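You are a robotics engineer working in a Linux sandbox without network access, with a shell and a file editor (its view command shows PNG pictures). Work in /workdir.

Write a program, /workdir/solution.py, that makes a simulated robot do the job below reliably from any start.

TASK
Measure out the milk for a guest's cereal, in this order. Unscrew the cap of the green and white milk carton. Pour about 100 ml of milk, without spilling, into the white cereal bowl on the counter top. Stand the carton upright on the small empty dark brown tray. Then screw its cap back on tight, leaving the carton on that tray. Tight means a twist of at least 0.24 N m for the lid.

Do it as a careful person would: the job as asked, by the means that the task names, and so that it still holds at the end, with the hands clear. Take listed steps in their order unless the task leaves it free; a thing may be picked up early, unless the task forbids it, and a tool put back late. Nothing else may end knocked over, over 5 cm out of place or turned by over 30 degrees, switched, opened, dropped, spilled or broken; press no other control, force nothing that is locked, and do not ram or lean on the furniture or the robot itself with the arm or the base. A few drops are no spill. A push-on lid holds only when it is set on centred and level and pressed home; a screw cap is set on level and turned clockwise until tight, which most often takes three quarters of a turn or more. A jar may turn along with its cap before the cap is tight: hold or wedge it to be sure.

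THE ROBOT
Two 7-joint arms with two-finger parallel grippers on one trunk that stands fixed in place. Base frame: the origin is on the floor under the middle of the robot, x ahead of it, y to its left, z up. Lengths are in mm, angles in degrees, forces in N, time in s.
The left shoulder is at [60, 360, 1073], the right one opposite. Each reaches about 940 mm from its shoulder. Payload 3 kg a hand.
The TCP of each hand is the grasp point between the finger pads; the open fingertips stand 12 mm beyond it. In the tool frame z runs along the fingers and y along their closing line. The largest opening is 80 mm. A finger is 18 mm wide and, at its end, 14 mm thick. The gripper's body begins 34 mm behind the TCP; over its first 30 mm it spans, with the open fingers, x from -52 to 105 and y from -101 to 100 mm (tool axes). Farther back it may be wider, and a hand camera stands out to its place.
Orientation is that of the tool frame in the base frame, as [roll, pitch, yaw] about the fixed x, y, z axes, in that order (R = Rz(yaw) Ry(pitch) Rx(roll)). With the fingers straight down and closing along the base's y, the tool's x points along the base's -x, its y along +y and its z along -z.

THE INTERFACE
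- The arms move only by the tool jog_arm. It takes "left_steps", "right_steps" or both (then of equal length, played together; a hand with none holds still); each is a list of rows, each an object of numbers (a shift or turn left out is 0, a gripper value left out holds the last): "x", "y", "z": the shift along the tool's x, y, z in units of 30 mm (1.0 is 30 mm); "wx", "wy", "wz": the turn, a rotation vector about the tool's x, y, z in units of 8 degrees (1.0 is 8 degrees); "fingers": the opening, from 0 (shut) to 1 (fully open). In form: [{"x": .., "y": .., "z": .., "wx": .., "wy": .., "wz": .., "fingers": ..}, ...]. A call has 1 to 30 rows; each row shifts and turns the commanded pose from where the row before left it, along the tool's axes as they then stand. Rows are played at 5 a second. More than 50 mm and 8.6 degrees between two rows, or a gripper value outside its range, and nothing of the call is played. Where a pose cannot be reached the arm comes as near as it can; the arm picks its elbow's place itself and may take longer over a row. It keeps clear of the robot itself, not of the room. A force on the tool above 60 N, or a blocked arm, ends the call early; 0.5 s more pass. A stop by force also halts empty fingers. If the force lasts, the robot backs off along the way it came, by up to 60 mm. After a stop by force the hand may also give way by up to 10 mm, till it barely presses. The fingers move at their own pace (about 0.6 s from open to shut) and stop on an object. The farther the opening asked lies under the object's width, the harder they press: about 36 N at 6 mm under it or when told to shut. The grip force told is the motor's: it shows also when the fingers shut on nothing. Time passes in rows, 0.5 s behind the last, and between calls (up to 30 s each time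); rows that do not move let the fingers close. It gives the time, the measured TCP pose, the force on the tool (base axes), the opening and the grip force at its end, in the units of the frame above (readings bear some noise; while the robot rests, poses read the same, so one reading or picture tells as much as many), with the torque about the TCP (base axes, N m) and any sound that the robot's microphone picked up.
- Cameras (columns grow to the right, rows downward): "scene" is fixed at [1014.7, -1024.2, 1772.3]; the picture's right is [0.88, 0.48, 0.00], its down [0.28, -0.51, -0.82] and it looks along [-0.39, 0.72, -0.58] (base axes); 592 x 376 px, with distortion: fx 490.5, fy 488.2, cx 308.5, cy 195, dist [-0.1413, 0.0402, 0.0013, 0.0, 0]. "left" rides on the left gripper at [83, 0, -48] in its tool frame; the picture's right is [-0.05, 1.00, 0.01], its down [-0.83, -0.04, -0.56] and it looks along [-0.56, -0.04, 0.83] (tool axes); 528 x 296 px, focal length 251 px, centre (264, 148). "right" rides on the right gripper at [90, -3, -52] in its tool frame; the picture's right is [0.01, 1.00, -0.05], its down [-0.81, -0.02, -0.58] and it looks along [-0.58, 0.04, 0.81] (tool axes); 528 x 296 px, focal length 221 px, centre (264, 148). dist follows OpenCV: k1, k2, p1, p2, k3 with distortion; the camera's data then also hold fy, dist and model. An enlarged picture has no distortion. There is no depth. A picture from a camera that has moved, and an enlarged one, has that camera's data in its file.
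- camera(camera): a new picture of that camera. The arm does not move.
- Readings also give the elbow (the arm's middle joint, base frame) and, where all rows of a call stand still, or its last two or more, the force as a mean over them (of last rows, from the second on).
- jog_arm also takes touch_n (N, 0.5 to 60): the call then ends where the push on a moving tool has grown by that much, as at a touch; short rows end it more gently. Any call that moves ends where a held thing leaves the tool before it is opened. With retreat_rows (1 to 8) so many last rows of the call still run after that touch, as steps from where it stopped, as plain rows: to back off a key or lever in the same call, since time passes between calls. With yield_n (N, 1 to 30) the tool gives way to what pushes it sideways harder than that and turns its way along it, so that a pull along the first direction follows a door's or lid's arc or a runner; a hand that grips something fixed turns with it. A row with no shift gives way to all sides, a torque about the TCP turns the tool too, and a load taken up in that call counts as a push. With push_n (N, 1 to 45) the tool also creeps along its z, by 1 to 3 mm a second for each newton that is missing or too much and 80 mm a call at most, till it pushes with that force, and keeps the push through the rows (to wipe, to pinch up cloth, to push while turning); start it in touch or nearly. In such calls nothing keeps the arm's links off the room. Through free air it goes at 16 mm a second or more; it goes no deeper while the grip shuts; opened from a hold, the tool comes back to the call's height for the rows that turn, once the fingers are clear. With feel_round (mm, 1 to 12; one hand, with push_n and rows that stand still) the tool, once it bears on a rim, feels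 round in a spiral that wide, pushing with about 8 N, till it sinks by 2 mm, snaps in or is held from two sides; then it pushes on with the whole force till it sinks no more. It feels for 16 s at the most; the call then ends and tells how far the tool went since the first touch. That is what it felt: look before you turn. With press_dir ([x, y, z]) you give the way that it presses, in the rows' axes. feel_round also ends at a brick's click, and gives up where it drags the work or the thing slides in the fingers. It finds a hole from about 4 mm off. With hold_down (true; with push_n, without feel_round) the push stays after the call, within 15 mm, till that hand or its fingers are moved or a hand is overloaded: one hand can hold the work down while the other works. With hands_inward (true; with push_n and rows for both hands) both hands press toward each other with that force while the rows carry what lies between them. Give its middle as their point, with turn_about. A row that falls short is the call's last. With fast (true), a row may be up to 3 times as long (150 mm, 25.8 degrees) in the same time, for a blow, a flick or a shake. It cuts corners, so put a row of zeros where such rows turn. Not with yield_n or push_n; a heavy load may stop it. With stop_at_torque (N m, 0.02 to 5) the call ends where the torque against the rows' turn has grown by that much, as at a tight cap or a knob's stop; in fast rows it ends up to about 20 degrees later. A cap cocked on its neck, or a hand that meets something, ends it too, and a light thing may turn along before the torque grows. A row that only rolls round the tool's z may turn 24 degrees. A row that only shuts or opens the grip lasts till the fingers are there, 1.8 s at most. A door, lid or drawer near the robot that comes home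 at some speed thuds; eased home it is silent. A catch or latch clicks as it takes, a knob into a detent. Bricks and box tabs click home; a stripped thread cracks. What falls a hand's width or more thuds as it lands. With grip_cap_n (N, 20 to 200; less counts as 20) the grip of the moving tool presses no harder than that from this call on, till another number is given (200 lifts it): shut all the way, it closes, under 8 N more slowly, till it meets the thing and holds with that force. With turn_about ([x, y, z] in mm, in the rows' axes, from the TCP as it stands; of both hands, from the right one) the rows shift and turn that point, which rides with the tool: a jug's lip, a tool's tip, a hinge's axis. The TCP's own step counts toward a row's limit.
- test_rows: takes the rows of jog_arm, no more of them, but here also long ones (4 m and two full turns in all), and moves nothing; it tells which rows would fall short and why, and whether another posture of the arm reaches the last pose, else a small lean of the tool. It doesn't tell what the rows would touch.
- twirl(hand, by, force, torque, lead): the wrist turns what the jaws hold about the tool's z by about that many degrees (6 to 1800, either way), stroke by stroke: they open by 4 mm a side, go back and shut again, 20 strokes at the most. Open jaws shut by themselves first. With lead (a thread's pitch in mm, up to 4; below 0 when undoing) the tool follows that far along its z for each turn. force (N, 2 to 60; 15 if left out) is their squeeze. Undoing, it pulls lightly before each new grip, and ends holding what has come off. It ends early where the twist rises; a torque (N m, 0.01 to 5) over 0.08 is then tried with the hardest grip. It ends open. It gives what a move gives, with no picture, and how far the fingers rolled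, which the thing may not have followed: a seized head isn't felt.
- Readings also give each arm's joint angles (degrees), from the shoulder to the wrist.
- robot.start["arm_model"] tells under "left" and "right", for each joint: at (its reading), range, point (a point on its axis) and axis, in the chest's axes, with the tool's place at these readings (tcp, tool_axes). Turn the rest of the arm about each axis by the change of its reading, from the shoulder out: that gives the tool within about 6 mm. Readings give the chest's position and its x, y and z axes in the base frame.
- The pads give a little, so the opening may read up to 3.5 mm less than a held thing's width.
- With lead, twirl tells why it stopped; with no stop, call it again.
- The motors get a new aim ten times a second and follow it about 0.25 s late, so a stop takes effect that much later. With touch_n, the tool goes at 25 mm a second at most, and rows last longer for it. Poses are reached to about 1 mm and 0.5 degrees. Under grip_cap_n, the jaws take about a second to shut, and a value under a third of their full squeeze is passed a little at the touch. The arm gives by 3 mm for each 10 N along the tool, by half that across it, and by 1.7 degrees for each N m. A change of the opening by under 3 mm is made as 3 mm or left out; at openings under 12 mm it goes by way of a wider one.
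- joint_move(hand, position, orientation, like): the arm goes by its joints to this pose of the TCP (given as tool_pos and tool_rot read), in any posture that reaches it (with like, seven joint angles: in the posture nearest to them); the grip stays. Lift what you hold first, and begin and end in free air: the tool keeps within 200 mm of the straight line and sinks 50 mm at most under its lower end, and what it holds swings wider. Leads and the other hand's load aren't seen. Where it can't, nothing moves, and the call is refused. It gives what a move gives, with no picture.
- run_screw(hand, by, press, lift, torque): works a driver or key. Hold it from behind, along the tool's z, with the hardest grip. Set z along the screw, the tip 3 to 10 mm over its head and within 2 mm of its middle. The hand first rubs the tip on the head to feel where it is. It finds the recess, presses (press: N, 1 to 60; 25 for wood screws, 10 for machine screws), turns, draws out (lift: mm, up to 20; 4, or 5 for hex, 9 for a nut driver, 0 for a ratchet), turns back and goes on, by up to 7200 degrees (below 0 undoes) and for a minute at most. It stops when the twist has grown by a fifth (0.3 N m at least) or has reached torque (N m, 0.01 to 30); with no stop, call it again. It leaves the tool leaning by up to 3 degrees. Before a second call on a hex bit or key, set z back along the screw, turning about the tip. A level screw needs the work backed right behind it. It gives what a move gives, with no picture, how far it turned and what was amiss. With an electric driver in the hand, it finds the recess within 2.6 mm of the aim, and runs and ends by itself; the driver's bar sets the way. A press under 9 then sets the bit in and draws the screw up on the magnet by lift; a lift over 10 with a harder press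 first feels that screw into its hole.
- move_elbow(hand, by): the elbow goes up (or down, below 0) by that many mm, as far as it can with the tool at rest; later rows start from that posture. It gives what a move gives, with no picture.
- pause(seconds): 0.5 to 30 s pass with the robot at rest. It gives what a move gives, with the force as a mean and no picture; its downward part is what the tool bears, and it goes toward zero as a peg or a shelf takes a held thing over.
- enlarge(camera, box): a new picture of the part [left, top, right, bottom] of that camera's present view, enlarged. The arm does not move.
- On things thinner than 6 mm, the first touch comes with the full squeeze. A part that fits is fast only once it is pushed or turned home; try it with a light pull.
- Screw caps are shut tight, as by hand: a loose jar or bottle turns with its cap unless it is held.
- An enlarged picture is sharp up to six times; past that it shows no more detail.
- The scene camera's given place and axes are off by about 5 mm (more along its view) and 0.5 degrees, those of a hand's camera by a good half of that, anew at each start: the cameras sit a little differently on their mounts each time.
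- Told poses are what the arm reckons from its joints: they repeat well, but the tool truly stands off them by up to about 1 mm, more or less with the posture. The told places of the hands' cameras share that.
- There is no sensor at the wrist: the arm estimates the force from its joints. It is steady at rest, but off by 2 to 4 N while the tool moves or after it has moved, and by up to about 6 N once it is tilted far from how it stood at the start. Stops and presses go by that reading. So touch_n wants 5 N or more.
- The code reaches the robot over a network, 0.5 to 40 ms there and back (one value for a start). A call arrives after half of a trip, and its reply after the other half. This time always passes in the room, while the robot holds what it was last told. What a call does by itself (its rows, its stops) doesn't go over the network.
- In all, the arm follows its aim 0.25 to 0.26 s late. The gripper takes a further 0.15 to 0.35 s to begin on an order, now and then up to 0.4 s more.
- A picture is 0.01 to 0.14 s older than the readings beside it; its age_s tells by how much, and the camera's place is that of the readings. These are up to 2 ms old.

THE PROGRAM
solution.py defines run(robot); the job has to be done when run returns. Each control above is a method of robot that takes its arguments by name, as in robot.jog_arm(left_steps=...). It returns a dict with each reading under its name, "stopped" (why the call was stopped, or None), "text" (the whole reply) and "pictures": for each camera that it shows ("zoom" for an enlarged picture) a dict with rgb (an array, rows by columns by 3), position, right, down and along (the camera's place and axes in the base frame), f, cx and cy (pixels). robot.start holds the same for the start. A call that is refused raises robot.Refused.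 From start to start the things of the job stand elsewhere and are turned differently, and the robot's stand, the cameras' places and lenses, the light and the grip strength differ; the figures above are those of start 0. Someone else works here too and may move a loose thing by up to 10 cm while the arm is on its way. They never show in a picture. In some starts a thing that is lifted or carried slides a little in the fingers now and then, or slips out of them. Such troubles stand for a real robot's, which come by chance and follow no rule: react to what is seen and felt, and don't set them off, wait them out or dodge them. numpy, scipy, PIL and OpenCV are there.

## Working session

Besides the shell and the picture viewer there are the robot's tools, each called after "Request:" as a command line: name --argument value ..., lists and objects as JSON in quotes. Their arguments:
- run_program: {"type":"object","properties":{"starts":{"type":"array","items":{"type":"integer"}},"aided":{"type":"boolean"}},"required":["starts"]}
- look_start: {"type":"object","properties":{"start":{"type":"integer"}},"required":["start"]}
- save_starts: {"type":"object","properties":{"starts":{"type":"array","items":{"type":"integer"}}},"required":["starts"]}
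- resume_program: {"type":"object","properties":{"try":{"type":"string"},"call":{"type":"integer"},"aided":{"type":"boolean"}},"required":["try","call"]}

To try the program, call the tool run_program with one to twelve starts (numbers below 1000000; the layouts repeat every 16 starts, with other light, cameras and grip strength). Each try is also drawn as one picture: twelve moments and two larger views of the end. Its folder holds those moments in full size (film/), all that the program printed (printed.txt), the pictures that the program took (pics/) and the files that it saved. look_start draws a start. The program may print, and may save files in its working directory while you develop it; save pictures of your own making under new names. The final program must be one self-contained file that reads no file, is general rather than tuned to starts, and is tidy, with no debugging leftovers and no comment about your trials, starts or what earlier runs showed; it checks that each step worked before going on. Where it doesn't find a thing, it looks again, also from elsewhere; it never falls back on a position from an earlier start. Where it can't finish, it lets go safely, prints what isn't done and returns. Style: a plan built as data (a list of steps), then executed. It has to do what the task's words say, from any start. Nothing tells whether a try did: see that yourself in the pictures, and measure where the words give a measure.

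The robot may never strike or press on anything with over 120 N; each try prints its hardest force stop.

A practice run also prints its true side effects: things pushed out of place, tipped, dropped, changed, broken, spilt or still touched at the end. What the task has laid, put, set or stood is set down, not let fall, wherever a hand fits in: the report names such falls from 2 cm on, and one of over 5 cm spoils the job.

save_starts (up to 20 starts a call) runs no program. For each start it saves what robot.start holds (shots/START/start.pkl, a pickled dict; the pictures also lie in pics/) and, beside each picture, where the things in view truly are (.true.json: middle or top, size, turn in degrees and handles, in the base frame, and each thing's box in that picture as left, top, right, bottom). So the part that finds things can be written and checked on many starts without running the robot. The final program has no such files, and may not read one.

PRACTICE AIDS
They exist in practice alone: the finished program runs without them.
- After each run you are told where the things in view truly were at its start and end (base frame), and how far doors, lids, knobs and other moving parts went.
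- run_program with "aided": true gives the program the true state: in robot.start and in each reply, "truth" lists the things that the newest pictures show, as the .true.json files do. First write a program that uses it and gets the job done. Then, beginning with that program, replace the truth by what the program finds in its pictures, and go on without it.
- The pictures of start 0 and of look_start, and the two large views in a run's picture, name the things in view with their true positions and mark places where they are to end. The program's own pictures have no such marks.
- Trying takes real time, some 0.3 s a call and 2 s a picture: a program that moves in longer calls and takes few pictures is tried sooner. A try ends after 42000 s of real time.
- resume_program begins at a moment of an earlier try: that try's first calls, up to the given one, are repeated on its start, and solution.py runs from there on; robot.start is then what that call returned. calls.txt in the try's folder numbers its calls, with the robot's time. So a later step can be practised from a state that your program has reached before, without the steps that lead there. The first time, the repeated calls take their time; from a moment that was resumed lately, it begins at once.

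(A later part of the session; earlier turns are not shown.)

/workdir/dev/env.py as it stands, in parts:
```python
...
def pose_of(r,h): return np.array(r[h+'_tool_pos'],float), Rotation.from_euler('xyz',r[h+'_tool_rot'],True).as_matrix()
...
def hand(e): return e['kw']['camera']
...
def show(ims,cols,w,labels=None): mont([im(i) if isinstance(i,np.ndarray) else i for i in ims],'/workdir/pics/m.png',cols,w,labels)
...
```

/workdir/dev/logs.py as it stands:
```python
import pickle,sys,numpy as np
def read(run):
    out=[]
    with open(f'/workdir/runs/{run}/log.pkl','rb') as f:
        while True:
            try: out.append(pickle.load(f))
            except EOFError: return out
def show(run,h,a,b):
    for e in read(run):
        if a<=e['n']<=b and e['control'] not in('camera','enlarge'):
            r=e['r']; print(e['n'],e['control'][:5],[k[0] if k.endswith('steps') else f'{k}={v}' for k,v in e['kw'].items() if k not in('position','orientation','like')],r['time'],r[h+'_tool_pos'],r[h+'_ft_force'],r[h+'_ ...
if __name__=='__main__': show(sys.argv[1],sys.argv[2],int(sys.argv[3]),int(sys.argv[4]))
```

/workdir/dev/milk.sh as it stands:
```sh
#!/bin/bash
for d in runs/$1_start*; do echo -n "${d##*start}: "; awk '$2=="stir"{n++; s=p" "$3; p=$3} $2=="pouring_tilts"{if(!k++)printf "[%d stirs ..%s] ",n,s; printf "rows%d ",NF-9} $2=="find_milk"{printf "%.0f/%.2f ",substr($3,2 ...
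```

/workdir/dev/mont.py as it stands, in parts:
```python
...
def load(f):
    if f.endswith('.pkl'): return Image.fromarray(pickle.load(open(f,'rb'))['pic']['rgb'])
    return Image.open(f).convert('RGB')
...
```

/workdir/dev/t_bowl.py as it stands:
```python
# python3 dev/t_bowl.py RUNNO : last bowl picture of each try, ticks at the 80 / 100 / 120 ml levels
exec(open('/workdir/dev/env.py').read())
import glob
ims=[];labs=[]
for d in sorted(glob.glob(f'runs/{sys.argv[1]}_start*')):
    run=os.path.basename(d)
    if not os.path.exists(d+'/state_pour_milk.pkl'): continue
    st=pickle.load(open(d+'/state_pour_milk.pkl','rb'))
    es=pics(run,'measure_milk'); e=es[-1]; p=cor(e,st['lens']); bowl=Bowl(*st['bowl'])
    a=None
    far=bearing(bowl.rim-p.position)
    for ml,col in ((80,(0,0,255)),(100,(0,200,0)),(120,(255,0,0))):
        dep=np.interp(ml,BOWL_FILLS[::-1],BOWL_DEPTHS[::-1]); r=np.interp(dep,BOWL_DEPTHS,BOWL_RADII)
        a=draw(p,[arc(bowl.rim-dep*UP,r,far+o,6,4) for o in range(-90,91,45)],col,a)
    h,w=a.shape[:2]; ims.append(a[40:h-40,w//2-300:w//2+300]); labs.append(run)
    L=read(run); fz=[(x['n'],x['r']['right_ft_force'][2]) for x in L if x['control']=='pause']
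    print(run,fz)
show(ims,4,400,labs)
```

Request:
run_program --starts '[242,243,244,245,247,248,249,250,251,253,254,255]'

```text
start 242: the program ran to its end; ended at 214 s after 125 calls; force stops 0; side effects: none; picture: runs/021_start242/film.png
truly, at the start (base frame, mm): milk carton middle [588.0, 21.0, 1003.0], turned -121.0 degrees; cereal bowl middle [699.0, -298.0, 915.0], turned -99.0 degrees; bill tray middle [577.0, 190.0, 893.0], turned -99.0 degrees; lid middle [588.0, 21.0, 1118.0], turned -121.0 degrees
truly, at the end (base frame, mm): milk carton middle [578.0, 190.0, 1007.0], turned -99.0 degrees; cereal bowl middle [699.0, -298.0, 915.0], turned -99.0 degrees; bill tray middle [577.0, 190.0, 893.0], turned -99.0 degrees; lid middle [578.0, 190.0, 1122.0], turned -15.0 degrees; butter portion middle [739.0, 337.0, 898.0], turned 170.0 degrees; butter portion middle [712.0, 390.0, 898.0], turned 27.0 degrees; butter portion middle [782.0, 286.0, 910.0], turned -126.0 degrees; butter portion middle [782.0, 286.0, 898.0], turned -49.0 degrees; bread plate middle [540.0, 408.0, 788.0], turned 119.0 degrees; butter portion middle [683.0, 454.0, 898.0], turned 152.0 degrees; butter tray middle [767.0, 364.0, 903.0], turned -61.0 degrees; butter portion middle [785.0, 374.0, 921.0], turned -69.0 degrees; butter portion middle [785.0, 374.0, 910.0], turned -70.0 degrees; butter portion middle [785.0, 374.0, 898.0], turned 124.0 degrees; butter portion middle [757.0, 433.0, 910.0], turned -114.0 degrees; butter portion middle [757.0, 433.0, 898.0], turned 123.0 degrees
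truly, parts that move: single dispenser knob turns from 0 (shut) to 360 (open) degrees: -0 at the start, -0 to -0 on the way, -0 at the end
Done, with about 101 ml of milk in the bowl.

start 243: the program ran to its end; ended at 205 s after 131 calls; force stops 0; side effects: none; picture: runs/021_start243/film.png
truly, at the start (base frame, mm): milk carton middle [610.0, 212.0, 1002.0], turned -154.0 degrees; cereal bowl middle [765.0, 263.0, 915.0], turned 108.0 degrees; bill tray middle [418.0, 393.0, 891.0], turned 105.0 degrees; lid middle [610.0, 212.0, 1116.0], turned -154.0 degrees
truly, at the end (base frame, mm): milk carton middle [422.0, 394.0, 1006.0], turned -149.0 degrees; cereal bowl middle [765.0, 263.0, 915.0], turned 108.0 degrees; bill tray middle [420.0, 393.0, 891.0], turned 105.0 degrees; lid middle [422.0, 394.0, 1120.0], turned -42.0 degrees; breakfast plate middle [547.0, 229.0, 829.0], turned 48.0 degrees; butter portion middle [457.0, 661.0, 908.0], turned -112.0 degrees; butter portion middle [457.0, 661.0, 897.0], turned -35.0 degrees; butter portion middle [402.0, 700.0, 897.0], turned -176.0 degrees; butter portion middle [524.0, 656.0, 897.0], turned 53.0 degrees; hopper lid middle [675.0, 512.0, 911.0], turned -95.0 degrees; hopper lid middle [675.0, 512.0, 895.0], turned -95.0 degrees; butter portion middle [486.0, 710.0, 897.0], turned -81.0 degrees; butter tray middle [423.0, 733.0, 901.0], turned -47.0 degrees; butter portion middle [363.0, 745.0, 897.0], turned 41.0 degrees; butter portion middle [438.0, 747.0, 919.0], turned -55.0 degrees; butter portion middle [438.0, 747.0, 908.0], turned -56.0 degrees
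truly, parts that move: single dispenser knob turns from 0 (shut) to 360 (open) degrees: -0 at the start, -0 to -0 on the way, -0 at the end; left dispenser knob turns from 0 (shut) to 360 (open) degrees: 0 at the start, 0 to 0 on the way, 0 at the end; right dispenser knob turns from 0 (shut) to 360 (open) degrees: 0 at the start, 0 to 0 on the way, 0 at the end
Done, with about 95 ml of milk in the bowl.

start 244: the program ran to its end; ended at 198 s after 128 calls; force stops 0; side effects: none; picture: runs/021_start244/film.png
truly, at the start (base frame, mm): milk carton middle [569.0, -93.0, 989.0], turned -26.0 degrees; cereal bowl middle [613.0, -272.0, 900.0], turned -101.0 degrees; bill tray middle [607.0, 57.0, 880.0], turned -170.0 degrees; lid middle [569.0, -93.0, 1104.0], turned -26.0 degrees
truly, at the end (base frame, mm): milk carton middle [605.0, 62.0, 995.0], turned 10.0 degrees; cereal bowl middle [613.0, -272.0, 900.0], turned -101.0 degrees; bill tray middle [607.0, 57.0, 880.0], turned -170.0 degrees; lid middle [603.0, 62.0, 1109.0], turned 77.0 degrees; breakfast plate middle [550.0, -101.0, 817.0], turned -17.0 degrees; breakfast plate middle [551.0, -101.0, 808.0], turned -170.0 degrees; breakfast plate middle [551.0, -101.0, 800.0], turned -94.0 degrees; breakfast plate middle [551.0, -101.0, 791.0], turned 11.0 degrees; breakfast plate middle [550.0, -101.0, 783.0], turned -151.0 degrees; breakfast plate middle [551.0, -101.0, 775.0], turned -124.0 degrees; breakfast plate middle [551.0, -101.0, 766.0], turned 52.0 degrees; breakfast plate middle [551.0, -101.0, 758.0], turned -54.0 degrees; breakfast plate middle [579.0, 196.0, 758.0], turned -17.0 degrees; breakfast plate middle [551.0, -102.0, 749.0], turned 33.0 degrees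; breakfast plate middle [579.0, 196.0, 749.0], turned -166.0 degrees; breakfast plate middle [551.0, -102.0, 741.0], turned -170.0 degrees
truly, parts that move: single dispenser knob turns from 0 (shut) to 360 (open) degrees: -0 at the start, -0 to -0 on the way, -0 at the end
Done, with about 102 ml of milk in the bowl.

start 245: the program ran to its end; ended at 187 s after 125 calls; force stops 0; side effects: none; picture: runs/021_start245/film.png
truly, at the start (base frame, mm): milk carton middle [628.0, -59.0, 989.0], turned 22.0 degrees; cereal bowl middle [681.0, -272.0, 900.0], turned 126.0 degrees; bill tray middle [563.0, 199.0, 878.0], turned 81.0 degrees; lid middle [628.0, -59.0, 1103.0], turned 22.0 degrees
truly, at the end (base frame, mm): milk carton middle [579.0, 199.0, 993.0], turned 81.0 degrees; cereal bowl middle [681.0, -272.0, 900.0], turned 126.0 degrees; bill tray middle [564.0, 199.0, 878.0], turned 81.0 degrees; lid middle [579.0, 199.0, 1107.0], turned 130.0 degrees; butter portion middle [745.0, 309.0, 895.0], turned -171.0 degrees; butter portion middle [745.0, 309.0, 884.0], turned -94.0 degrees; butter portion middle [775.0, 249.0, 884.0], turned -6.0 degrees; butter portion middle [750.0, 375.0, 884.0], turned 125.0 degrees; butter portion middle [802.0, 309.0, 884.0], turned -139.0 degrees; butter tray middle [790.0, 374.0, 888.0], turned -106.0 degrees; butter portion middle [809.0, 369.0, 906.0], turned -114.0 degrees; butter portion middle [809.0, 369.0, 895.0], turned -115.0 degrees; butter portion middle [769.0, 432.0, 884.0], turned -18.0 degrees; butter portion middle [809.0, 369.0, 884.0], turned 79.0 degrees; butter portion middle [831.0, 430.0, 895.0], turned -159.0 degrees
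truly, parts that move: single dispenser knob turns from 0 (shut) to 360 (open) degrees: -0 at the start, -0 to -0 on the way, -0 at the end
Done, with about 103 ml of milk in the bowl.

start 247: the program ran to its end; ended at 202 s after 140 calls; force stops 0; side effects: none; picture: runs/021_start247/film.png
truly, at the start (base frame, mm): milk carton middle [579.0, -151.0, 1003.0], turned -6.0 degrees; cereal bowl middle [693.0, -372.0, 917.0], turned -30.0 degrees; bill tray middle [558.0, 281.0, 893.0], turned 99.0 degrees; lid middle [579.0, -151.0, 1118.0], turned -6.0 degrees; single cereal hopper middle [887.0, -589.0, 1224.0], turned -77.0 degrees
truly, at the end (base frame, mm): milk carton middle [559.0, 281.0, 1007.0], turned 9.0 degrees; cereal bowl middle [693.0, -372.0, 917.0], turned -30.0 degrees; bill tray middle [558.0, 281.0, 893.0], turned 99.0 degrees; lid middle [559.0, 281.0, 1122.0], turned 119.0 degrees; butter portion middle [757.0, 246.0, 899.0], turned 0.0 degrees; butter portion middle [759.0, 316.0, 899.0], turned 125.0 degrees; butter portion middle [756.0, 186.0, 899.0], turned 143.0 degrees; butter portion middle [772.0, 121.0, 910.0], turned -153.0 degrees; butter tray middle [794.0, 197.0, 903.0], turned -88.0 degrees; butter portion middle [772.0, 121.0, 899.0], turned -76.0 degrees; butter portion middle [814.0, 198.0, 921.0], turned -96.0 degrees; butter portion middle [816.0, 263.0, 910.0], turned -141.0 degrees; butter portion middle [814.0, 198.0, 910.0], turned -97.0 degrees; butter portion middle [816.0, 263.0, 899.0], turned 95.0 degrees; butter portion middle [814.0, 198.0, 899.0], turned 96.0 degrees; butter portion middle [826.0, 138.0, 899.0], turned -122.0 degrees
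truly, parts that move: single dispenser knob turns from 0 (shut) to 360 (open) degrees: -0 at the start, -0 to -0 on the way, 0 at the end
Done, with about 105 ml of milk in the bowl.

start 248: the program ran to its end; ended at 199 s after 123 calls; force stops 0; side effects: none; picture: runs/021_start248/film.png
truly, at the start (base frame, mm): milk carton middle [650.0, -29.0, 996.0], turned 164.0 degrees; cereal bowl middle [697.0, -225.0, 908.0], turned -129.0 degrees; bill tray middle [605.0, 236.0, 885.0], turned 94.0 degrees; lid middle [650.0, -29.0, 1110.0], turned 164.0 degrees
truly, at the end (base frame, mm): milk carton middle [605.0, 235.0, 1000.0], turned -176.0 degrees; cereal bowl middle [697.0, -225.0, 908.0], turned -129.0 degrees; bill tray middle [607.0, 236.0, 885.0], turned 94.0 degrees; lid middle [605.0, 235.0, 1114.0], turned -84.0 degrees; breakfast plate middle [627.0, 242.0, 764.0], turned -96.0 degrees; butter portion middle [783.0, 314.0, 901.0], turned -154.0 degrees; butter portion middle [783.0, 314.0, 891.0], turned -77.0 degrees; butter portion middle [769.0, 379.0, 891.0], turned 143.0 degrees; breakfast plate middle [627.0, 242.0, 739.0], turned 157.0 degrees; butter portion middle [830.0, 265.0, 891.0], turned 11.0 degrees; butter portion middle [770.0, 439.0, 891.0], turned -1.0 degrees; butter tray middle [806.0, 390.0, 895.0], turned -88.0 degrees; butter portion middle [838.0, 331.0, 891.0], turned -122.0 degrees; butter portion middle [826.0, 390.0, 911.0], turned -97.0 degrees; butter portion middle [826.0, 390.0, 901.0], turned -98.0 degrees; butter portion middle [826.0, 390.0, 891.0], turned 96.0 degrees
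truly, parts that move: single dispenser knob turns from 0 (shut) to 360 (open) degrees: -0 at the start, -0 to -0 on the way, -0 at the end
Done, with about 104 ml of milk in the bowl.

start 249: the program ran to its end; ended at 214 s after 142 calls; force stops 0; side effects: none; picture: runs/021_start249/film.png
truly, at the start (base frame, mm): milk carton middle [727.0, -88.0, 994.0], turned -93.0 degrees; cereal bowl middle [780.0, -283.0, 906.0], turned -119.0 degrees; bill tray middle [636.0, 68.0, 883.0], turned -101.0 degrees; lid middle [721.0, -88.0, 1109.0], turned -93.0 degrees
truly, at the end (base frame, mm): milk carton middle [646.0, 71.0, 997.0], turned -101.0 degrees; cereal bowl middle [780.0, -283.0, 906.0], turned -119.0 degrees; bill tray middle [636.0, 69.0, 882.0], turned -101.0 degrees; lid middle [646.0, 71.0, 1111.0], turned 6.0 degrees; butter portion middle [823.0, 193.0, 900.0], turned -156.0 degrees; butter portion middle [823.0, 193.0, 888.0], turned -79.0 degrees; butter portion middle [811.0, 258.0, 888.0], turned 140.0 degrees; butter portion middle [867.0, 142.0, 888.0], turned 9.0 degrees; butter portion middle [814.0, 318.0, 888.0], turned -3.0 degrees; butter portion middle [878.0, 207.0, 888.0], turned -124.0 degrees; butter tray middle [849.0, 267.0, 893.0], turned -91.0 degrees; butter portion middle [869.0, 267.0, 912.0], turned -99.0 degrees; butter portion middle [869.0, 267.0, 900.0], turned -100.0 degrees; butter portion middle [869.0, 267.0, 888.0], turned 94.0 degrees; hopper lid middle [898.0, -104.0, 903.0], turned -128.0 degrees; hopper lid middle [898.0, -104.0, 887.0], turned -128.0 degrees
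truly, parts that move: single dispenser knob turns from 0 (shut) to 360 (open) degrees: -0 at the start, -0 to -0 on the way, -0 at the end
Done, with about 106 ml of milk in the bowl.

start 250: the program ran to its end; ended at 214 s after 128 calls; force stops 0; side effects: none; picture: runs/021_start250/film.png
truly, at the start (base frame, mm): milk carton middle [522.0, -121.0, 1006.0], turned -96.0 degrees; cereal bowl middle [773.0, -134.0, 919.0], turned -70.0 degrees; bill tray middle [537.0, 229.0, 896.0], turned -86.0 degrees; lid middle [522.0, -121.0, 1121.0], turned -96.0 degrees; single cereal hopper middle [977.0, -373.0, 1227.0], turned -65.0 degrees; single dispenser knob middle [918.0, -400.0, 1082.0], turned to -0.0 degrees (shut 0.0, open 360.0)
truly, at the end (base frame, mm): milk carton middle [539.0, 233.0, 1010.0], turned -86.0 degrees; cereal bowl middle [773.0, -134.0, 919.0], turned -70.0 degrees; bill tray middle [537.0, 229.0, 896.0], turned -86.0 degrees; lid middle [539.0, 233.0, 1125.0], turned 17.0 degrees; breakfast plate middle [554.0, 232.0, 775.0], turned 14.0 degrees; butter portion middle [694.0, 346.0, 902.0], turned 164.0 degrees; breakfast plate middle [554.0, 232.0, 766.0], turned -134.0 degrees; butter portion middle [732.0, 292.0, 913.0], turned -132.0 degrees; breakfast plate middle [555.0, 232.0, 758.0], turned -159.0 degrees; butter portion middle [673.0, 403.0, 902.0], turned 21.0 degrees; butter portion middle [732.0, 292.0, 902.0], turned -55.0 degrees; breakfast plate middle [554.0, 232.0, 749.0], turned -92.0 degrees; butter tray middle [725.0, 371.0, 906.0], turned -67.0 degrees; butter portion middle [650.0, 469.0, 902.0], turned 146.0 degrees; butter portion middle [744.0, 379.0, 925.0], turned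 -75.0 degrees; butter portion middle [744.0, 379.0, 913.0], turned -76.0 degrees
truly, parts that move: single dispenser knob turns from 0 (shut) to 360 (open) degrees: -0 at the start, -0 to -0 on the way, -0 at the end; left dispenser knob turns from 0 (shut) to 360 (open) degrees: 0 at the start, 0 to 0 on the way, 0 at the end; right dispenser knob turns from 0 (shut) to 360 (open) degrees: 0 at the start, 0 to 0 on the way, 0 at the end
Done, with about 99 ml of milk in the bowl.

start 251: the program ran to its end; ended at 182 s after 125 calls; force stops 0; side effects: none; picture: runs/021_start251/film.png
truly, at the start (base frame, mm): milk carton middle [629.0, -30.0, 994.0], turned -150.0 degrees; cereal bowl middle [757.0, -357.0, 906.0], turned -42.0 degrees; bill tray middle [571.0, 247.0, 884.0], turned -95.0 degrees; lid middle [629.0, -30.0, 1109.0], turned -150.0 degrees
truly, at the end (base frame, mm): milk carton middle [569.0, 247.0, 998.0], turned -97.0 degrees; cereal bowl middle [757.0, -357.0, 906.0], turned -42.0 degrees; bill tray middle [571.0, 247.0, 884.0], turned -95.0 degrees; lid middle [569.0, 247.0, 1113.0], turned -39.0 degrees; butter portion middle [728.0, 384.0, 889.0], turned 28.0 degrees; butter portion middle [755.0, 330.0, 889.0], turned 171.0 degrees; bread plate middle [565.0, 411.0, 779.0], turned 172.0 degrees; butter portion middle [697.0, 447.0, 889.0], turned 153.0 degrees; bread plate middle [565.0, 411.0, 762.0], turned 60.0 degrees; butter portion middle [799.0, 280.0, 899.0], turned -126.0 degrees; butter portion middle [799.0, 280.0, 889.0], turned -48.0 degrees; butter tray middle [783.0, 358.0, 894.0], turned -60.0 degrees; bread plate middle [565.0, 411.0, 736.0], turned -116.0 degrees; butter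 portion middle [801.0, 368.0, 910.0], turned -68.0 degrees; butter portion middle [772.0, 427.0, 899.0], turned -113.0 degrees; butter portion middle [801.0, 368.0, 899.0], turned -70.0 degrees
truly, parts that move: single dispenser knob turns from 0 (shut) to 360 (open) degrees: -0 at the start, -0 to -0 on the way, -0 at the end
Done, with about 94 ml of milk in the bowl.

start 253: the program ran to its end; ended at 199 s after 120 calls; force stops 0; side effects: none; picture: runs/021_start253/film.png
truly, at the start (base frame, mm): milk carton middle [572.0, -123.0, 1000.0], turned -60.0 degrees; cereal bowl middle [624.0, -423.0, 911.0], turned 49.0 degrees; bill tray middle [580.0, 108.0, 889.0], turned -101.0 degrees; lid middle [572.0, -123.0, 1114.0], turned -60.0 degrees
truly, at the end (base frame, mm): milk carton middle [580.0, 111.0, 1004.0], turned -12.0 degrees; cereal bowl middle [624.0, -423.0, 911.0], turned 49.0 degrees; bill tray middle [580.0, 108.0, 889.0], turned -101.0 degrees; lid middle [580.0, 111.0, 1118.0], turned 47.0 degrees; butter portion middle [728.0, 245.0, 894.0], turned 34.0 degrees; butter portion middle [691.0, 305.0, 894.0], turned 159.0 degrees; breakfast plate middle [595.0, 95.0, 768.0], turned -75.0 degrees; butter portion middle [761.0, 195.0, 894.0], turned 177.0 degrees; breakfast plate middle [595.0, 95.0, 760.0], turned 137.0 degrees; breakfast plate middle [595.0, 95.0, 751.0], turned 112.0 degrees; breakfast plate middle [595.0, 95.0, 743.0], turned 179.0 degrees; butter tray middle [786.0, 226.0, 899.0], turned -54.0 degrees; butter portion middle [810.0, 150.0, 905.0], turned -119.0 degrees; butter portion middle [767.0, 293.0, 905.0], turned -107.0 degrees; butter portion middle [802.0, 237.0, 916.0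], turned -62.0 degrees; butter portion middle [810.0, 150.0, 894.0], turned -42.0 degrees
truly, parts that move: single dispenser knob turns from 0 (shut) to 360 (open) degrees: -0 at the start, -0 to -0 on the way, -0 at the end
Done, with about 94 ml of milk in the bowl.

start 254: the program ran to its end; ended at 189 s after 121 calls; force stops 0; side effects: none; picture: runs/021_start254/film.png
truly, at the start (base frame, mm): milk carton middle [586.0, -74.0, 999.0], turned 22.0 degrees; cereal bowl middle [679.0, -300.0, 912.0], turned -163.0 degrees; bill tray middle [591.0, 99.0, 889.0], turned -100.0 degrees; lid middle [586.0, -74.0, 1114.0], turned 22.0 degrees; butter portion middle [758.0, 164.0, 906.0], turned -169.0 degrees; single cereal hopper middle [956.0, -544.0, 1220.0], turned -73.0 degrees; butter portion middle [760.0, 230.0, 894.0], turned 128.0 degrees; butter portion middle [819.0, 226.0, 917.0], turned -112.0 degrees; butter portion middle [758.0, 164.0, 894.0], turned -92.0 degrees; butter portion middle [777.0, 288.0, 894.0], turned -16.0 degrees; butter portion middle [819.0, 226.0, 906.0], turned -113.0 degrees; butter tray middle [800.0, 231.0, 899.0], turned -103.0 degrees; single dispenser knob middle [894.0, -563.0, 1075.0], turned to -0.0 degrees (shut 0.0, open 360.0); butter portion middle [819.0, 226.0, 894.0], turned 81.0 degrees; butter portion middle [815.0, 165.0, 894.0], turned -137.0 degrees; butter portion middle [839.0, 288.0, 906.0], turned -157.0 degrees
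truly, at the end (base frame, mm): milk carton middle [590.0, 98.0, 1003.0], turned 80.0 degrees; cereal bowl middle [679.0, -300.0, 912.0], turned -163.0 degrees; bill tray middle [591.0, 99.0, 889.0], turned -100.0 degrees; lid middle [590.0, 98.0, 1118.0], turned 134.0 degrees; butter portion middle [758.0, 164.0, 906.0], turned -169.0 degrees; butter portion middle [758.0, 164.0, 894.0], turned -92.0 degrees; butter portion middle [760.0, 230.0, 894.0], turned 128.0 degrees; butter portion middle [790.0, 105.0, 894.0], turned -4.0 degrees; butter portion middle [815.0, 165.0, 894.0], turned -137.0 degrees; butter tray middle [800.0, 231.0, 899.0], turned -103.0 degrees; butter portion middle [777.0, 288.0, 894.0], turned -16.0 degrees; butter portion middle [819.0, 226.0, 917.0], turned -112.0 degrees; butter portion middle [819.0, 226.0, 906.0], turned -113.0 degrees; butter portion middle [819.0, 226.0, 894.0], turned 81.0 degrees; butter portion middle [839.0, 288.0, 906.0], turned -157.0 degrees; butter portion middle [839.0, 288.0, 894.0], turned 80.0 degrees
truly, parts that move: single dispenser knob turns from 0 (shut) to 360 (open) degrees: -0 at the start, -0 to -0 on the way, -0 at the end
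Done, with about 106 ml of milk in the bowl.

start 255: the program ran to its end; ended at 212 s after 121 calls; force stops 0; side effects: none; picture: runs/021_start255/film.png
truly, at the start (base frame, mm): milk carton middle [569.0, -48.0, 987.0], turned 44.0 degrees; cereal bowl middle [641.0, -233.0, 899.0], turned 25.0 degrees; bill tray middle [598.0, 138.0, 877.0], turned -101.0 degrees; lid middle [570.0, -48.0, 1102.0], turned 44.0 degrees; single cereal hopper middle [940.0, -531.0, 1208.0], turned -74.0 degrees; single dispenser knob middle [878.0, -549.0, 1063.0], turned to -0.0 degrees (shut 0.0, open 360.0)
truly, at the end (base frame, mm): milk carton middle [594.0, 138.0, 991.0], turned 80.0 degrees; cereal bowl middle [641.0, -233.0, 899.0], turned 25.0 degrees; bill tray middle [597.0, 138.0, 877.0], turned -101.0 degrees; lid middle [594.0, 138.0, 1106.0], turned 152.0 degrees; butter portion middle [773.0, 244.0, 883.0], turned 149.0 degrees; butter portion middle [795.0, 182.0, 894.0], turned -147.0 degrees; butter portion middle [795.0, 182.0, 882.0], turned -70.0 degrees; butter portion middle [767.0, 304.0, 883.0], turned 6.0 degrees; butter tray middle [809.0, 260.0, 887.0], turned -82.0 degrees; butter portion middle [829.0, 262.0, 905.0], turned -90.0 degrees; butter portion middle [829.0, 262.0, 894.0], turned -91.0 degrees; butter portion middle [762.0, 374.0, 883.0], turned 131.0 degrees; butter portion middle [829.0, 262.0, 882.0], turned 102.0 degrees; butter portion middle [846.0, 139.0, 883.0], turned 17.0 degrees; butter portion middle [847.0, 204.0, 883.0], turned -116.0 degrees; butter portion middle [825.0, 327.0, 894.0], turned -135.0 degrees
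truly, parts that move: single dispenser knob turns from 0 (shut) to 360 (open) degrees: -0 at the start, -0 to -0 on the way, -0 at the end
Done, with about 110 ml of milk in the bowl.
```

```bash
cd /workdir; dev/milk.sh 021; for d in runs/021_*; do echo ${d##*start} $(grep -h see_slide $d/notes.txt) / $(grep find_sag $d/notes.txt | awk '{printf "%d ",$3}'); done; python3 dev/t_bowl.py 021 >/dev/null; cp pics/m.png pics/m1.png; cat > /tmp/h3.py <<'E'
exec(open('/workdir/dev/env.py').read())
ims=[];labs=[]
for s in (245,249,244,242):
    run=f'021_start{s}'; L=read(run); n=[int(l.split()[0]) for l in open(f'runs/{run}/notes.txt') if 'see_slide' in l][0]
    st=pickle.load(open(f'runs/{run}/state_stand_on_tray.pkl','rb'))
    es=[e for e in L if e['pic'] is not None and e['n']>=n-2][:4]
    for e in es: ims.append(e['pic']['rgb']); labs.append(f"{s} {e['n']}")
show(ims,4,420,labs)
E
python3 /tmp/h3.py
```

```text
242: [12 stirs ..0.021 0.118] rows15 81/0.07 81/0.25 (717>744) | rows4 103/0.63 101/0.75 (664>747) | T273
243: [13 stirs ..0.02 0.061] rows14 36/0.34 35/0.22 (675>633) | rows14 95/0.45 95/0.50 (598>634) | T249
244: [14 stirs ..0.009 0.106] rows15 71/0.38 70/0.41 (621>636) | rows7 101/0.58 102/0.30 (566>641) | T275
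245: [12 stirs ..0.018 0.08] rows15 52/0.31 54/0.31 (715>705) | rows10 99/0.71 103/0.73 (652>713) | T266
247: [15 stirs ..0.017 0.105] rows14 58/0.37 58/0.26 (571>568) | rows10 92/0.07 94/0.14 92/0.21 (510>562) | rows2 109/0.38 105/0.31 (470>569) | T266
248: [11 stirs ..0.02 0.054] rows14 36/0.43 37/0.47 (752>718) | rows13 103/0.76 104/0.81 (681>728) | T265
249: [16 stirs ..0.044 0.188] rows14 90/0.35 90/0.43 (520>561) | rows2 104/0.61 106/0.69 (471>568) | T275
250: [13 stirs ..0.007 0.113] rows14 63/0.37 65/0.41 (675>682) | rows7 100/0.46 99/0.39 (617>685) | T276
251: [16 stirs ..0.038 0.154] rows14 90/0.28 94/0.52 (515>560) | T266
253: [10 stirs ..0.016 0.082] rows14 57/0.10 58/0.16 (778>775) | rows9 95/0.72 94/0.73 (717>772) | T265
254: [11 stirs ..0.008 0.074] rows14 52/0.43 50/0.36 (752>738) | rows11 104/0.52 106/0.51 (688>750) | T266
255: [10 stirs ..0.017 0.112] rows14 67/0.53 68/0.54 (778>788) | rows7 111/0.39 110/0.73 (720>802) | T259
242 99 see_slide 4.43 / 0 0 0 0 0 0 0 0 0 0 0 0
243 105 see_slide 0.0 / 0 0 0 0 0 0 0 0 0 0 0 0
244 103 see_slide 0.531 / 0 0 0 0 0 0 0 0 0 0 0 0
245 100 see_slide 1.004 / 0 0 0 0 0 0 0 0 0 0 0 0
247 115 see_slide 0.725 / 0 0 0 0 0 0 0 0 0 0 0 0 0 0
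248 98 see_slide 5.75 / 0 21 22 21 21 21 21 21 21 21 27 26
249 117 see_slide 19.576 / 0 0 0 0 0 0 0 0 0 0 0 0 0 0 0
250 102 see_slide 6.179 / 0 0 0 0 0 0 0 0 0 0 0 0
251 100 see_slide 0.961 / 0 0 0 0 0 0 0 0 0 0 0 0
253 95 see_slide 3.476 / 0 0 0 0 0 0 0 0 0 0 0
254 96 see_slide 2.123 / 0 0 0 0 0 0 0 0 0 0 0
255 95 see_slide 0.758 / 0 0 0 0 0 0 0 0 0 0 0
```

View /workdir/pics/m1.png

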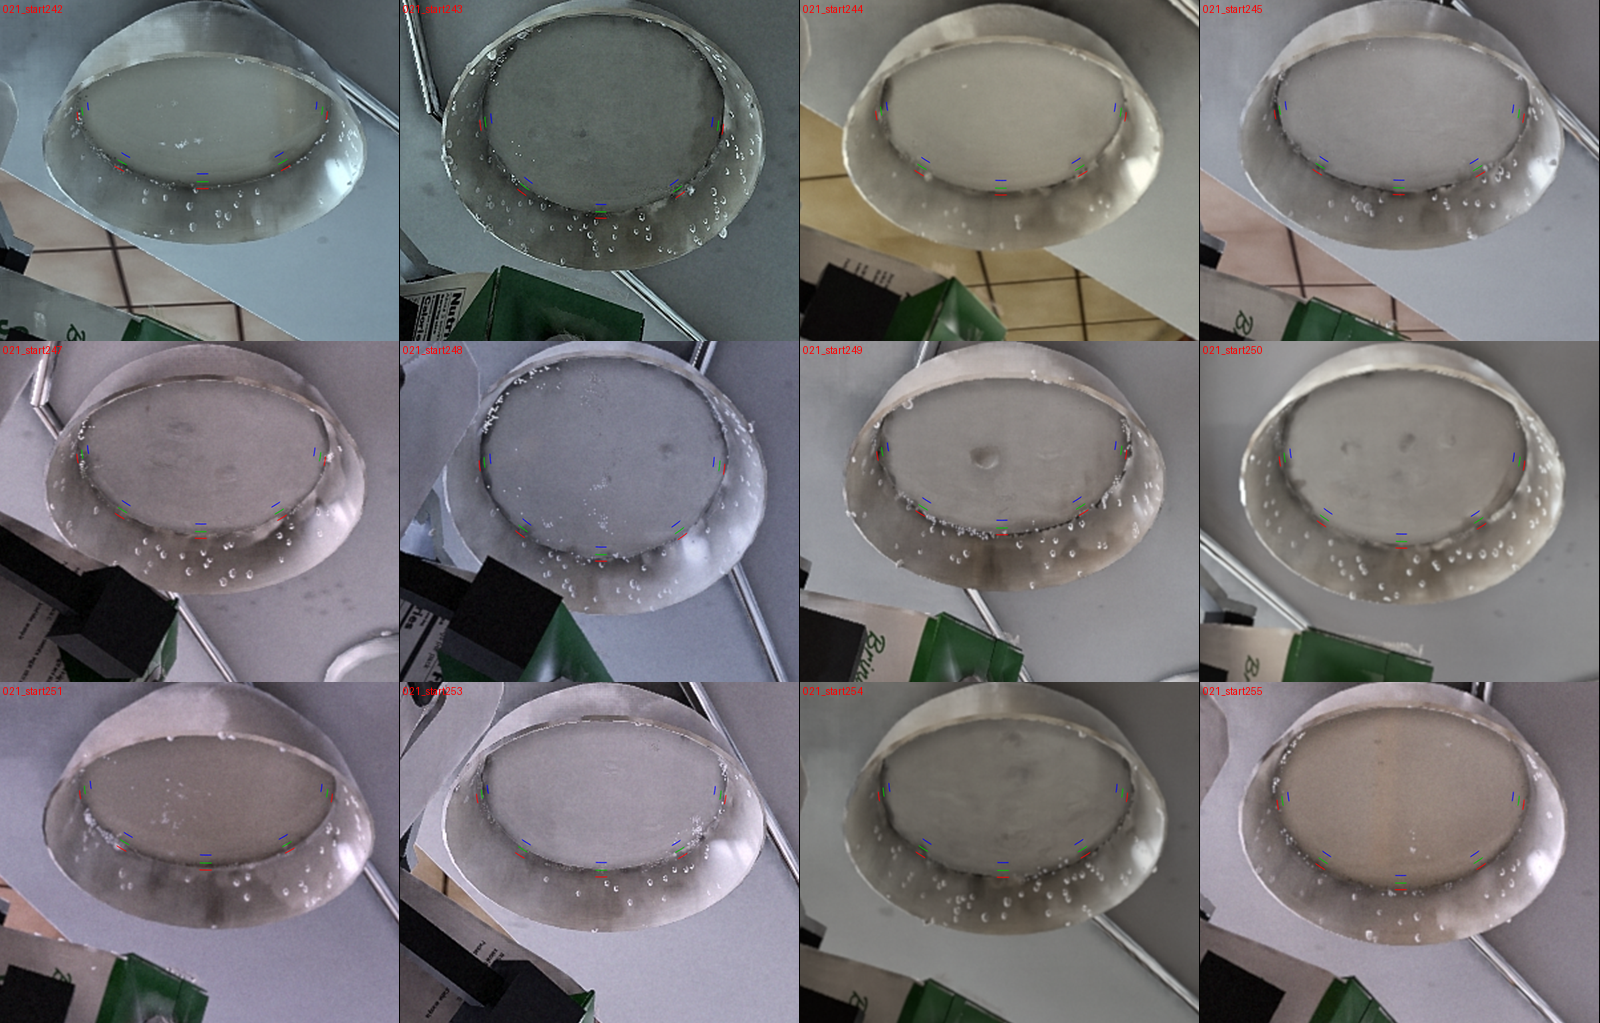

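View /workdir/pics/m.png

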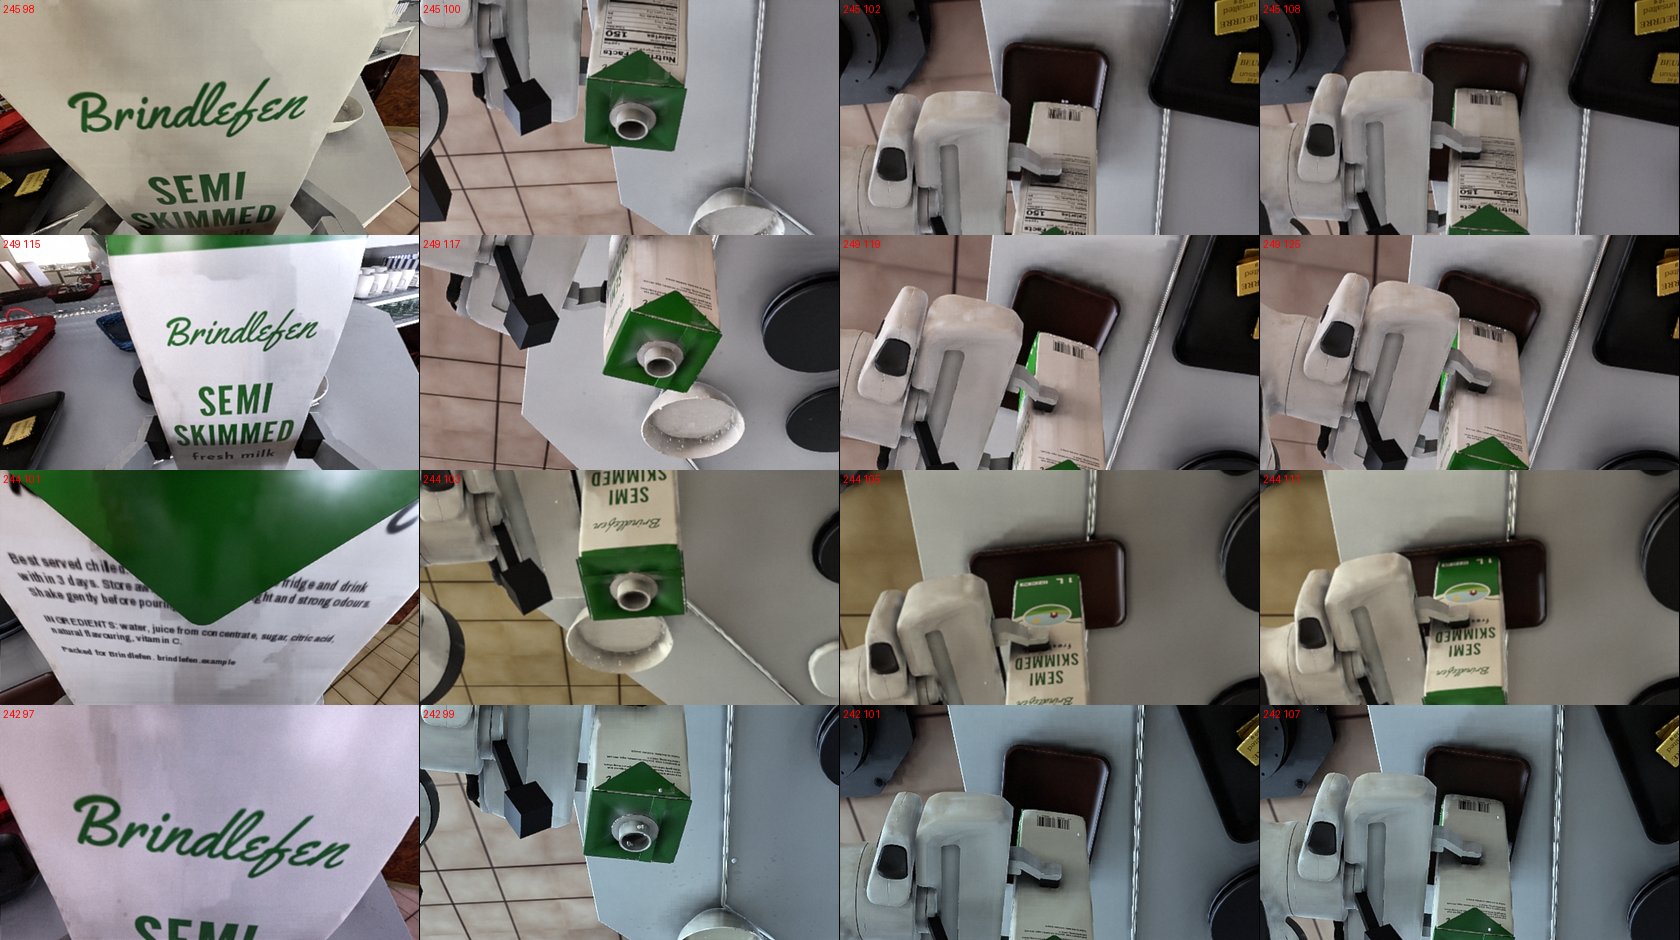

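```bash
cd /workdir; cat > /tmp/h.py <<'E'
exec(open('/workdir/dev/env.py').read())
ims=[];labs=[]
for s in (249,245):
    run=f'021_start{s}'
    es=[e for e in read(run) if e['control']=='camera' and hand(e)=='right' and e['tag']!='survey']
    for e in es[:-2]:
        ims.append(e['pic']['rgb']); labs.append(f"{s} {e['n']} {e['tag']} tilt {math.degrees(math.acos(min(1,pose_of(e['r'],'right')[1][2,0]))):.0f} gap {e['r']['right_finger_gap']} f {e['r']['right_grasp_force']}")
show(ims,5,330,labs)
E
python3 /tmp/h.py; python3 dev/logs.py 021_start249 right 10 52; grep DONE runs/021_start249/notes.txt
```

```text
10 jog_a ['l'] 10.7 [457.1, -126.7, 1398.9] [-0.2, 1.5, 0.5] 80.0 0.1 
11 joint ['hand=right'] 14.3 [627.0, -78.8, 1279.9] [-0.7, 0.4, 0.4] 80.0 0.0 
12 jog_a ['r'] 15.2 [626.3, -79.0, 1191.3] [-1.2, 0.8, 0.6] 80.0 0.1 
14 jog_a ['r'] 16.3 [624.2, -77.0, 1111.5] [-1.0, 2.0, 0.2] 80.0 0.1 
16 jog_a ['r', 'touch_n=9'] 20.8 [624.0, -81.5, 1022.2] [-0.7, 1.3, -0.3] 80.0 0.0 
18 jog_a ['r', 'touch_n=9'] 23.1 [653.3, -83.8, 1001.1] [-1.9, 1.2, 0.2] 80.0 0.1 
20 jog_a ['r', 'touch_n=9'] 26.2 [708.2, -86.6, 1001.2] [-1.6, 0.3, -0.1] 80.0 0.0 
22 jog_a ['r', 'grip_cap_n=20.0'] 28.2 [708.7, -87.0, 1001.6] [-2.6, -1.6, 0.7] 66.6 18.7 
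24 jog_a ['r'] 29.7 [708.6, -86.9, 1030.8] [-0.7, 0.9, -7.6] 66.6 19.2 
26 jog_a ['r'] 31.5 [608.9, -95.5, 1030.6] [-0.4, 0.5, -6.4] 66.6 18.7 
27 jog_a ['r', 'touch_n=6'] 36.5 [609.2, -96.0, 1001.4] [-0.5, 0.7, -3.8] 66.6 18.7 stopped in row 22 (right hand): the force on the tool changed by as much as was asked; the commanded pose now lies on the row's line, as far along as the tool got
28 jog_a ['r', 'touch_n=6'] 37.7 [609.5, -96.1, 1001.3] [-0.4, 0.6, -3.7] 66.6 18.9 stopped in row 3 (right hand): the force on the tool changed by as much as was asked; the commanded pose now lies on the row's line, as far along as the tool got
29 jog_a ['r'] 38.8 [609.5, -95.8, 1001.4] [-1.1, 1.2, 0.2] 79.4 0.1 
30 jog_a ['r'] 39.6 [609.5, -95.9, 1001.3] [-1.1, 1.3, 0.4] 79.4 0.1 
31 jog_a ['r', 'grip_cap_n=20.0'] 41.5 [609.0, -95.8, 1001.3] [0.0, 1.4, 0.9] 66.6 19.2 
32 jog_a ['l'] 44.1 [608.9, -96.0, 1001.5] [-3.1, 3.0, -0.5] 66.6 19.3 
33 jog_a ['l'] 45.0 [608.9, -96.0, 1001.5] [-4.2, 1.3, 0.9] 66.6 19.1 
35 jog_a ['l'] 48.0 [608.9, -96.0, 1001.5] [-2.0, 1.7, -0.5] 66.6 19.2 
37 jog_a ['l'] 49.9 [608.9, -96.0, 1001.5] [-2.8, 1.6, -0.5] 66.6 19.0 
38 jog_a ['l'] 51.1 [608.9, -96.0, 1001.5] [-2.6, 1.5, -0.4] 66.6 19.4 
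39 jog_a ['l', 'touch_n=9'] 52.6 [608.9, -96.0, 1001.5] [-2.9, 1.3, -0.5] 66.6 19.0 
40 twirl ['hand=left', 'by=-1080', 'force=30.0', 'lead=-1.0'] 95.0 [608.9, -96.1, 1001.4] [-2.5, 1.7, 0.4] 66.6 19.2 it has come off its thread and is still held fingers rolled: -421.0 strokes: 4
41 jog_a ['l'] 96.5 [608.8, -96.0, 1001.4] [-2.2, 1.3, 0.6] 66.6 19.4 
42 jog_a ['l'] 97.5 [609.0, -96.1, 1001.5] [-1.2, 1.3, 0.3] 66.6 18.8 
44 jog_a ['l'] 102.1 [608.7, -96.0, 1001.4] [-2.1, 0.9, 0.7] 66.6 19.4 
46 jog_a ['l'] 102.9 [608.7, -96.0, 1001.4] [-2.7, 0.0, 0.9] 66.6 19.0 
48 jog_a ['r'] 104.3 [609.0, -96.4, 1031.6] [-0.7, 2.0, -7.8] 66.6 19.3 
50 jog_a ['r'] 107.9 [661.9, -372.6, 1031.9] [-1.4, 1.3, -6.2] 66.6 19.1 
9 DONE survey 2.7 21 [717.3 -88.4 879.5] 83.792 [ 779.2 -283.6  935.5] [634.4  66.4 891.5]
22 DONE take_carton 28.2 56 [714.3 -86.7 879.6] 87.23 [ 779.2 -283.6  935.5] [634.4  66.4 891.5]
31 DONE bring_within_reach 41.5 97 [616.1 -95.9 879.3] 87.5 [ 779.2 -283.6  935.5] [634.4  66.4 891.5]
43 DONE unscrew_cap 97.5 241 [634.  -98.1 877. ] 87.537 [ 779.2 -283.6  935.5] [634.4  66.4 891.5]
106 DONE pour_milk 141.7 3543 [634.  -98.1 877. ] 87.537 [ 778.  -282.6  935.5] [634.4  66.4 891.5]
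125 DONE stand_on_tray 166.0 4792 [633.9  73.  883. ] 78.9 [ 778.  -282.6  935.5] [638.8  72.  891.5]
136 DONE screw_cap_on 207.0 6484 [646.1  70.2 881.4] 80.648 [ 778.  -282.6  935.5] [638.8  72.  891.5]
142 DONE clear_hands 214.1 6607 [646.3  71.6 881.4] 78.662 [ 778.  -282.6  935.5] [638.8  72.  891.5]
```

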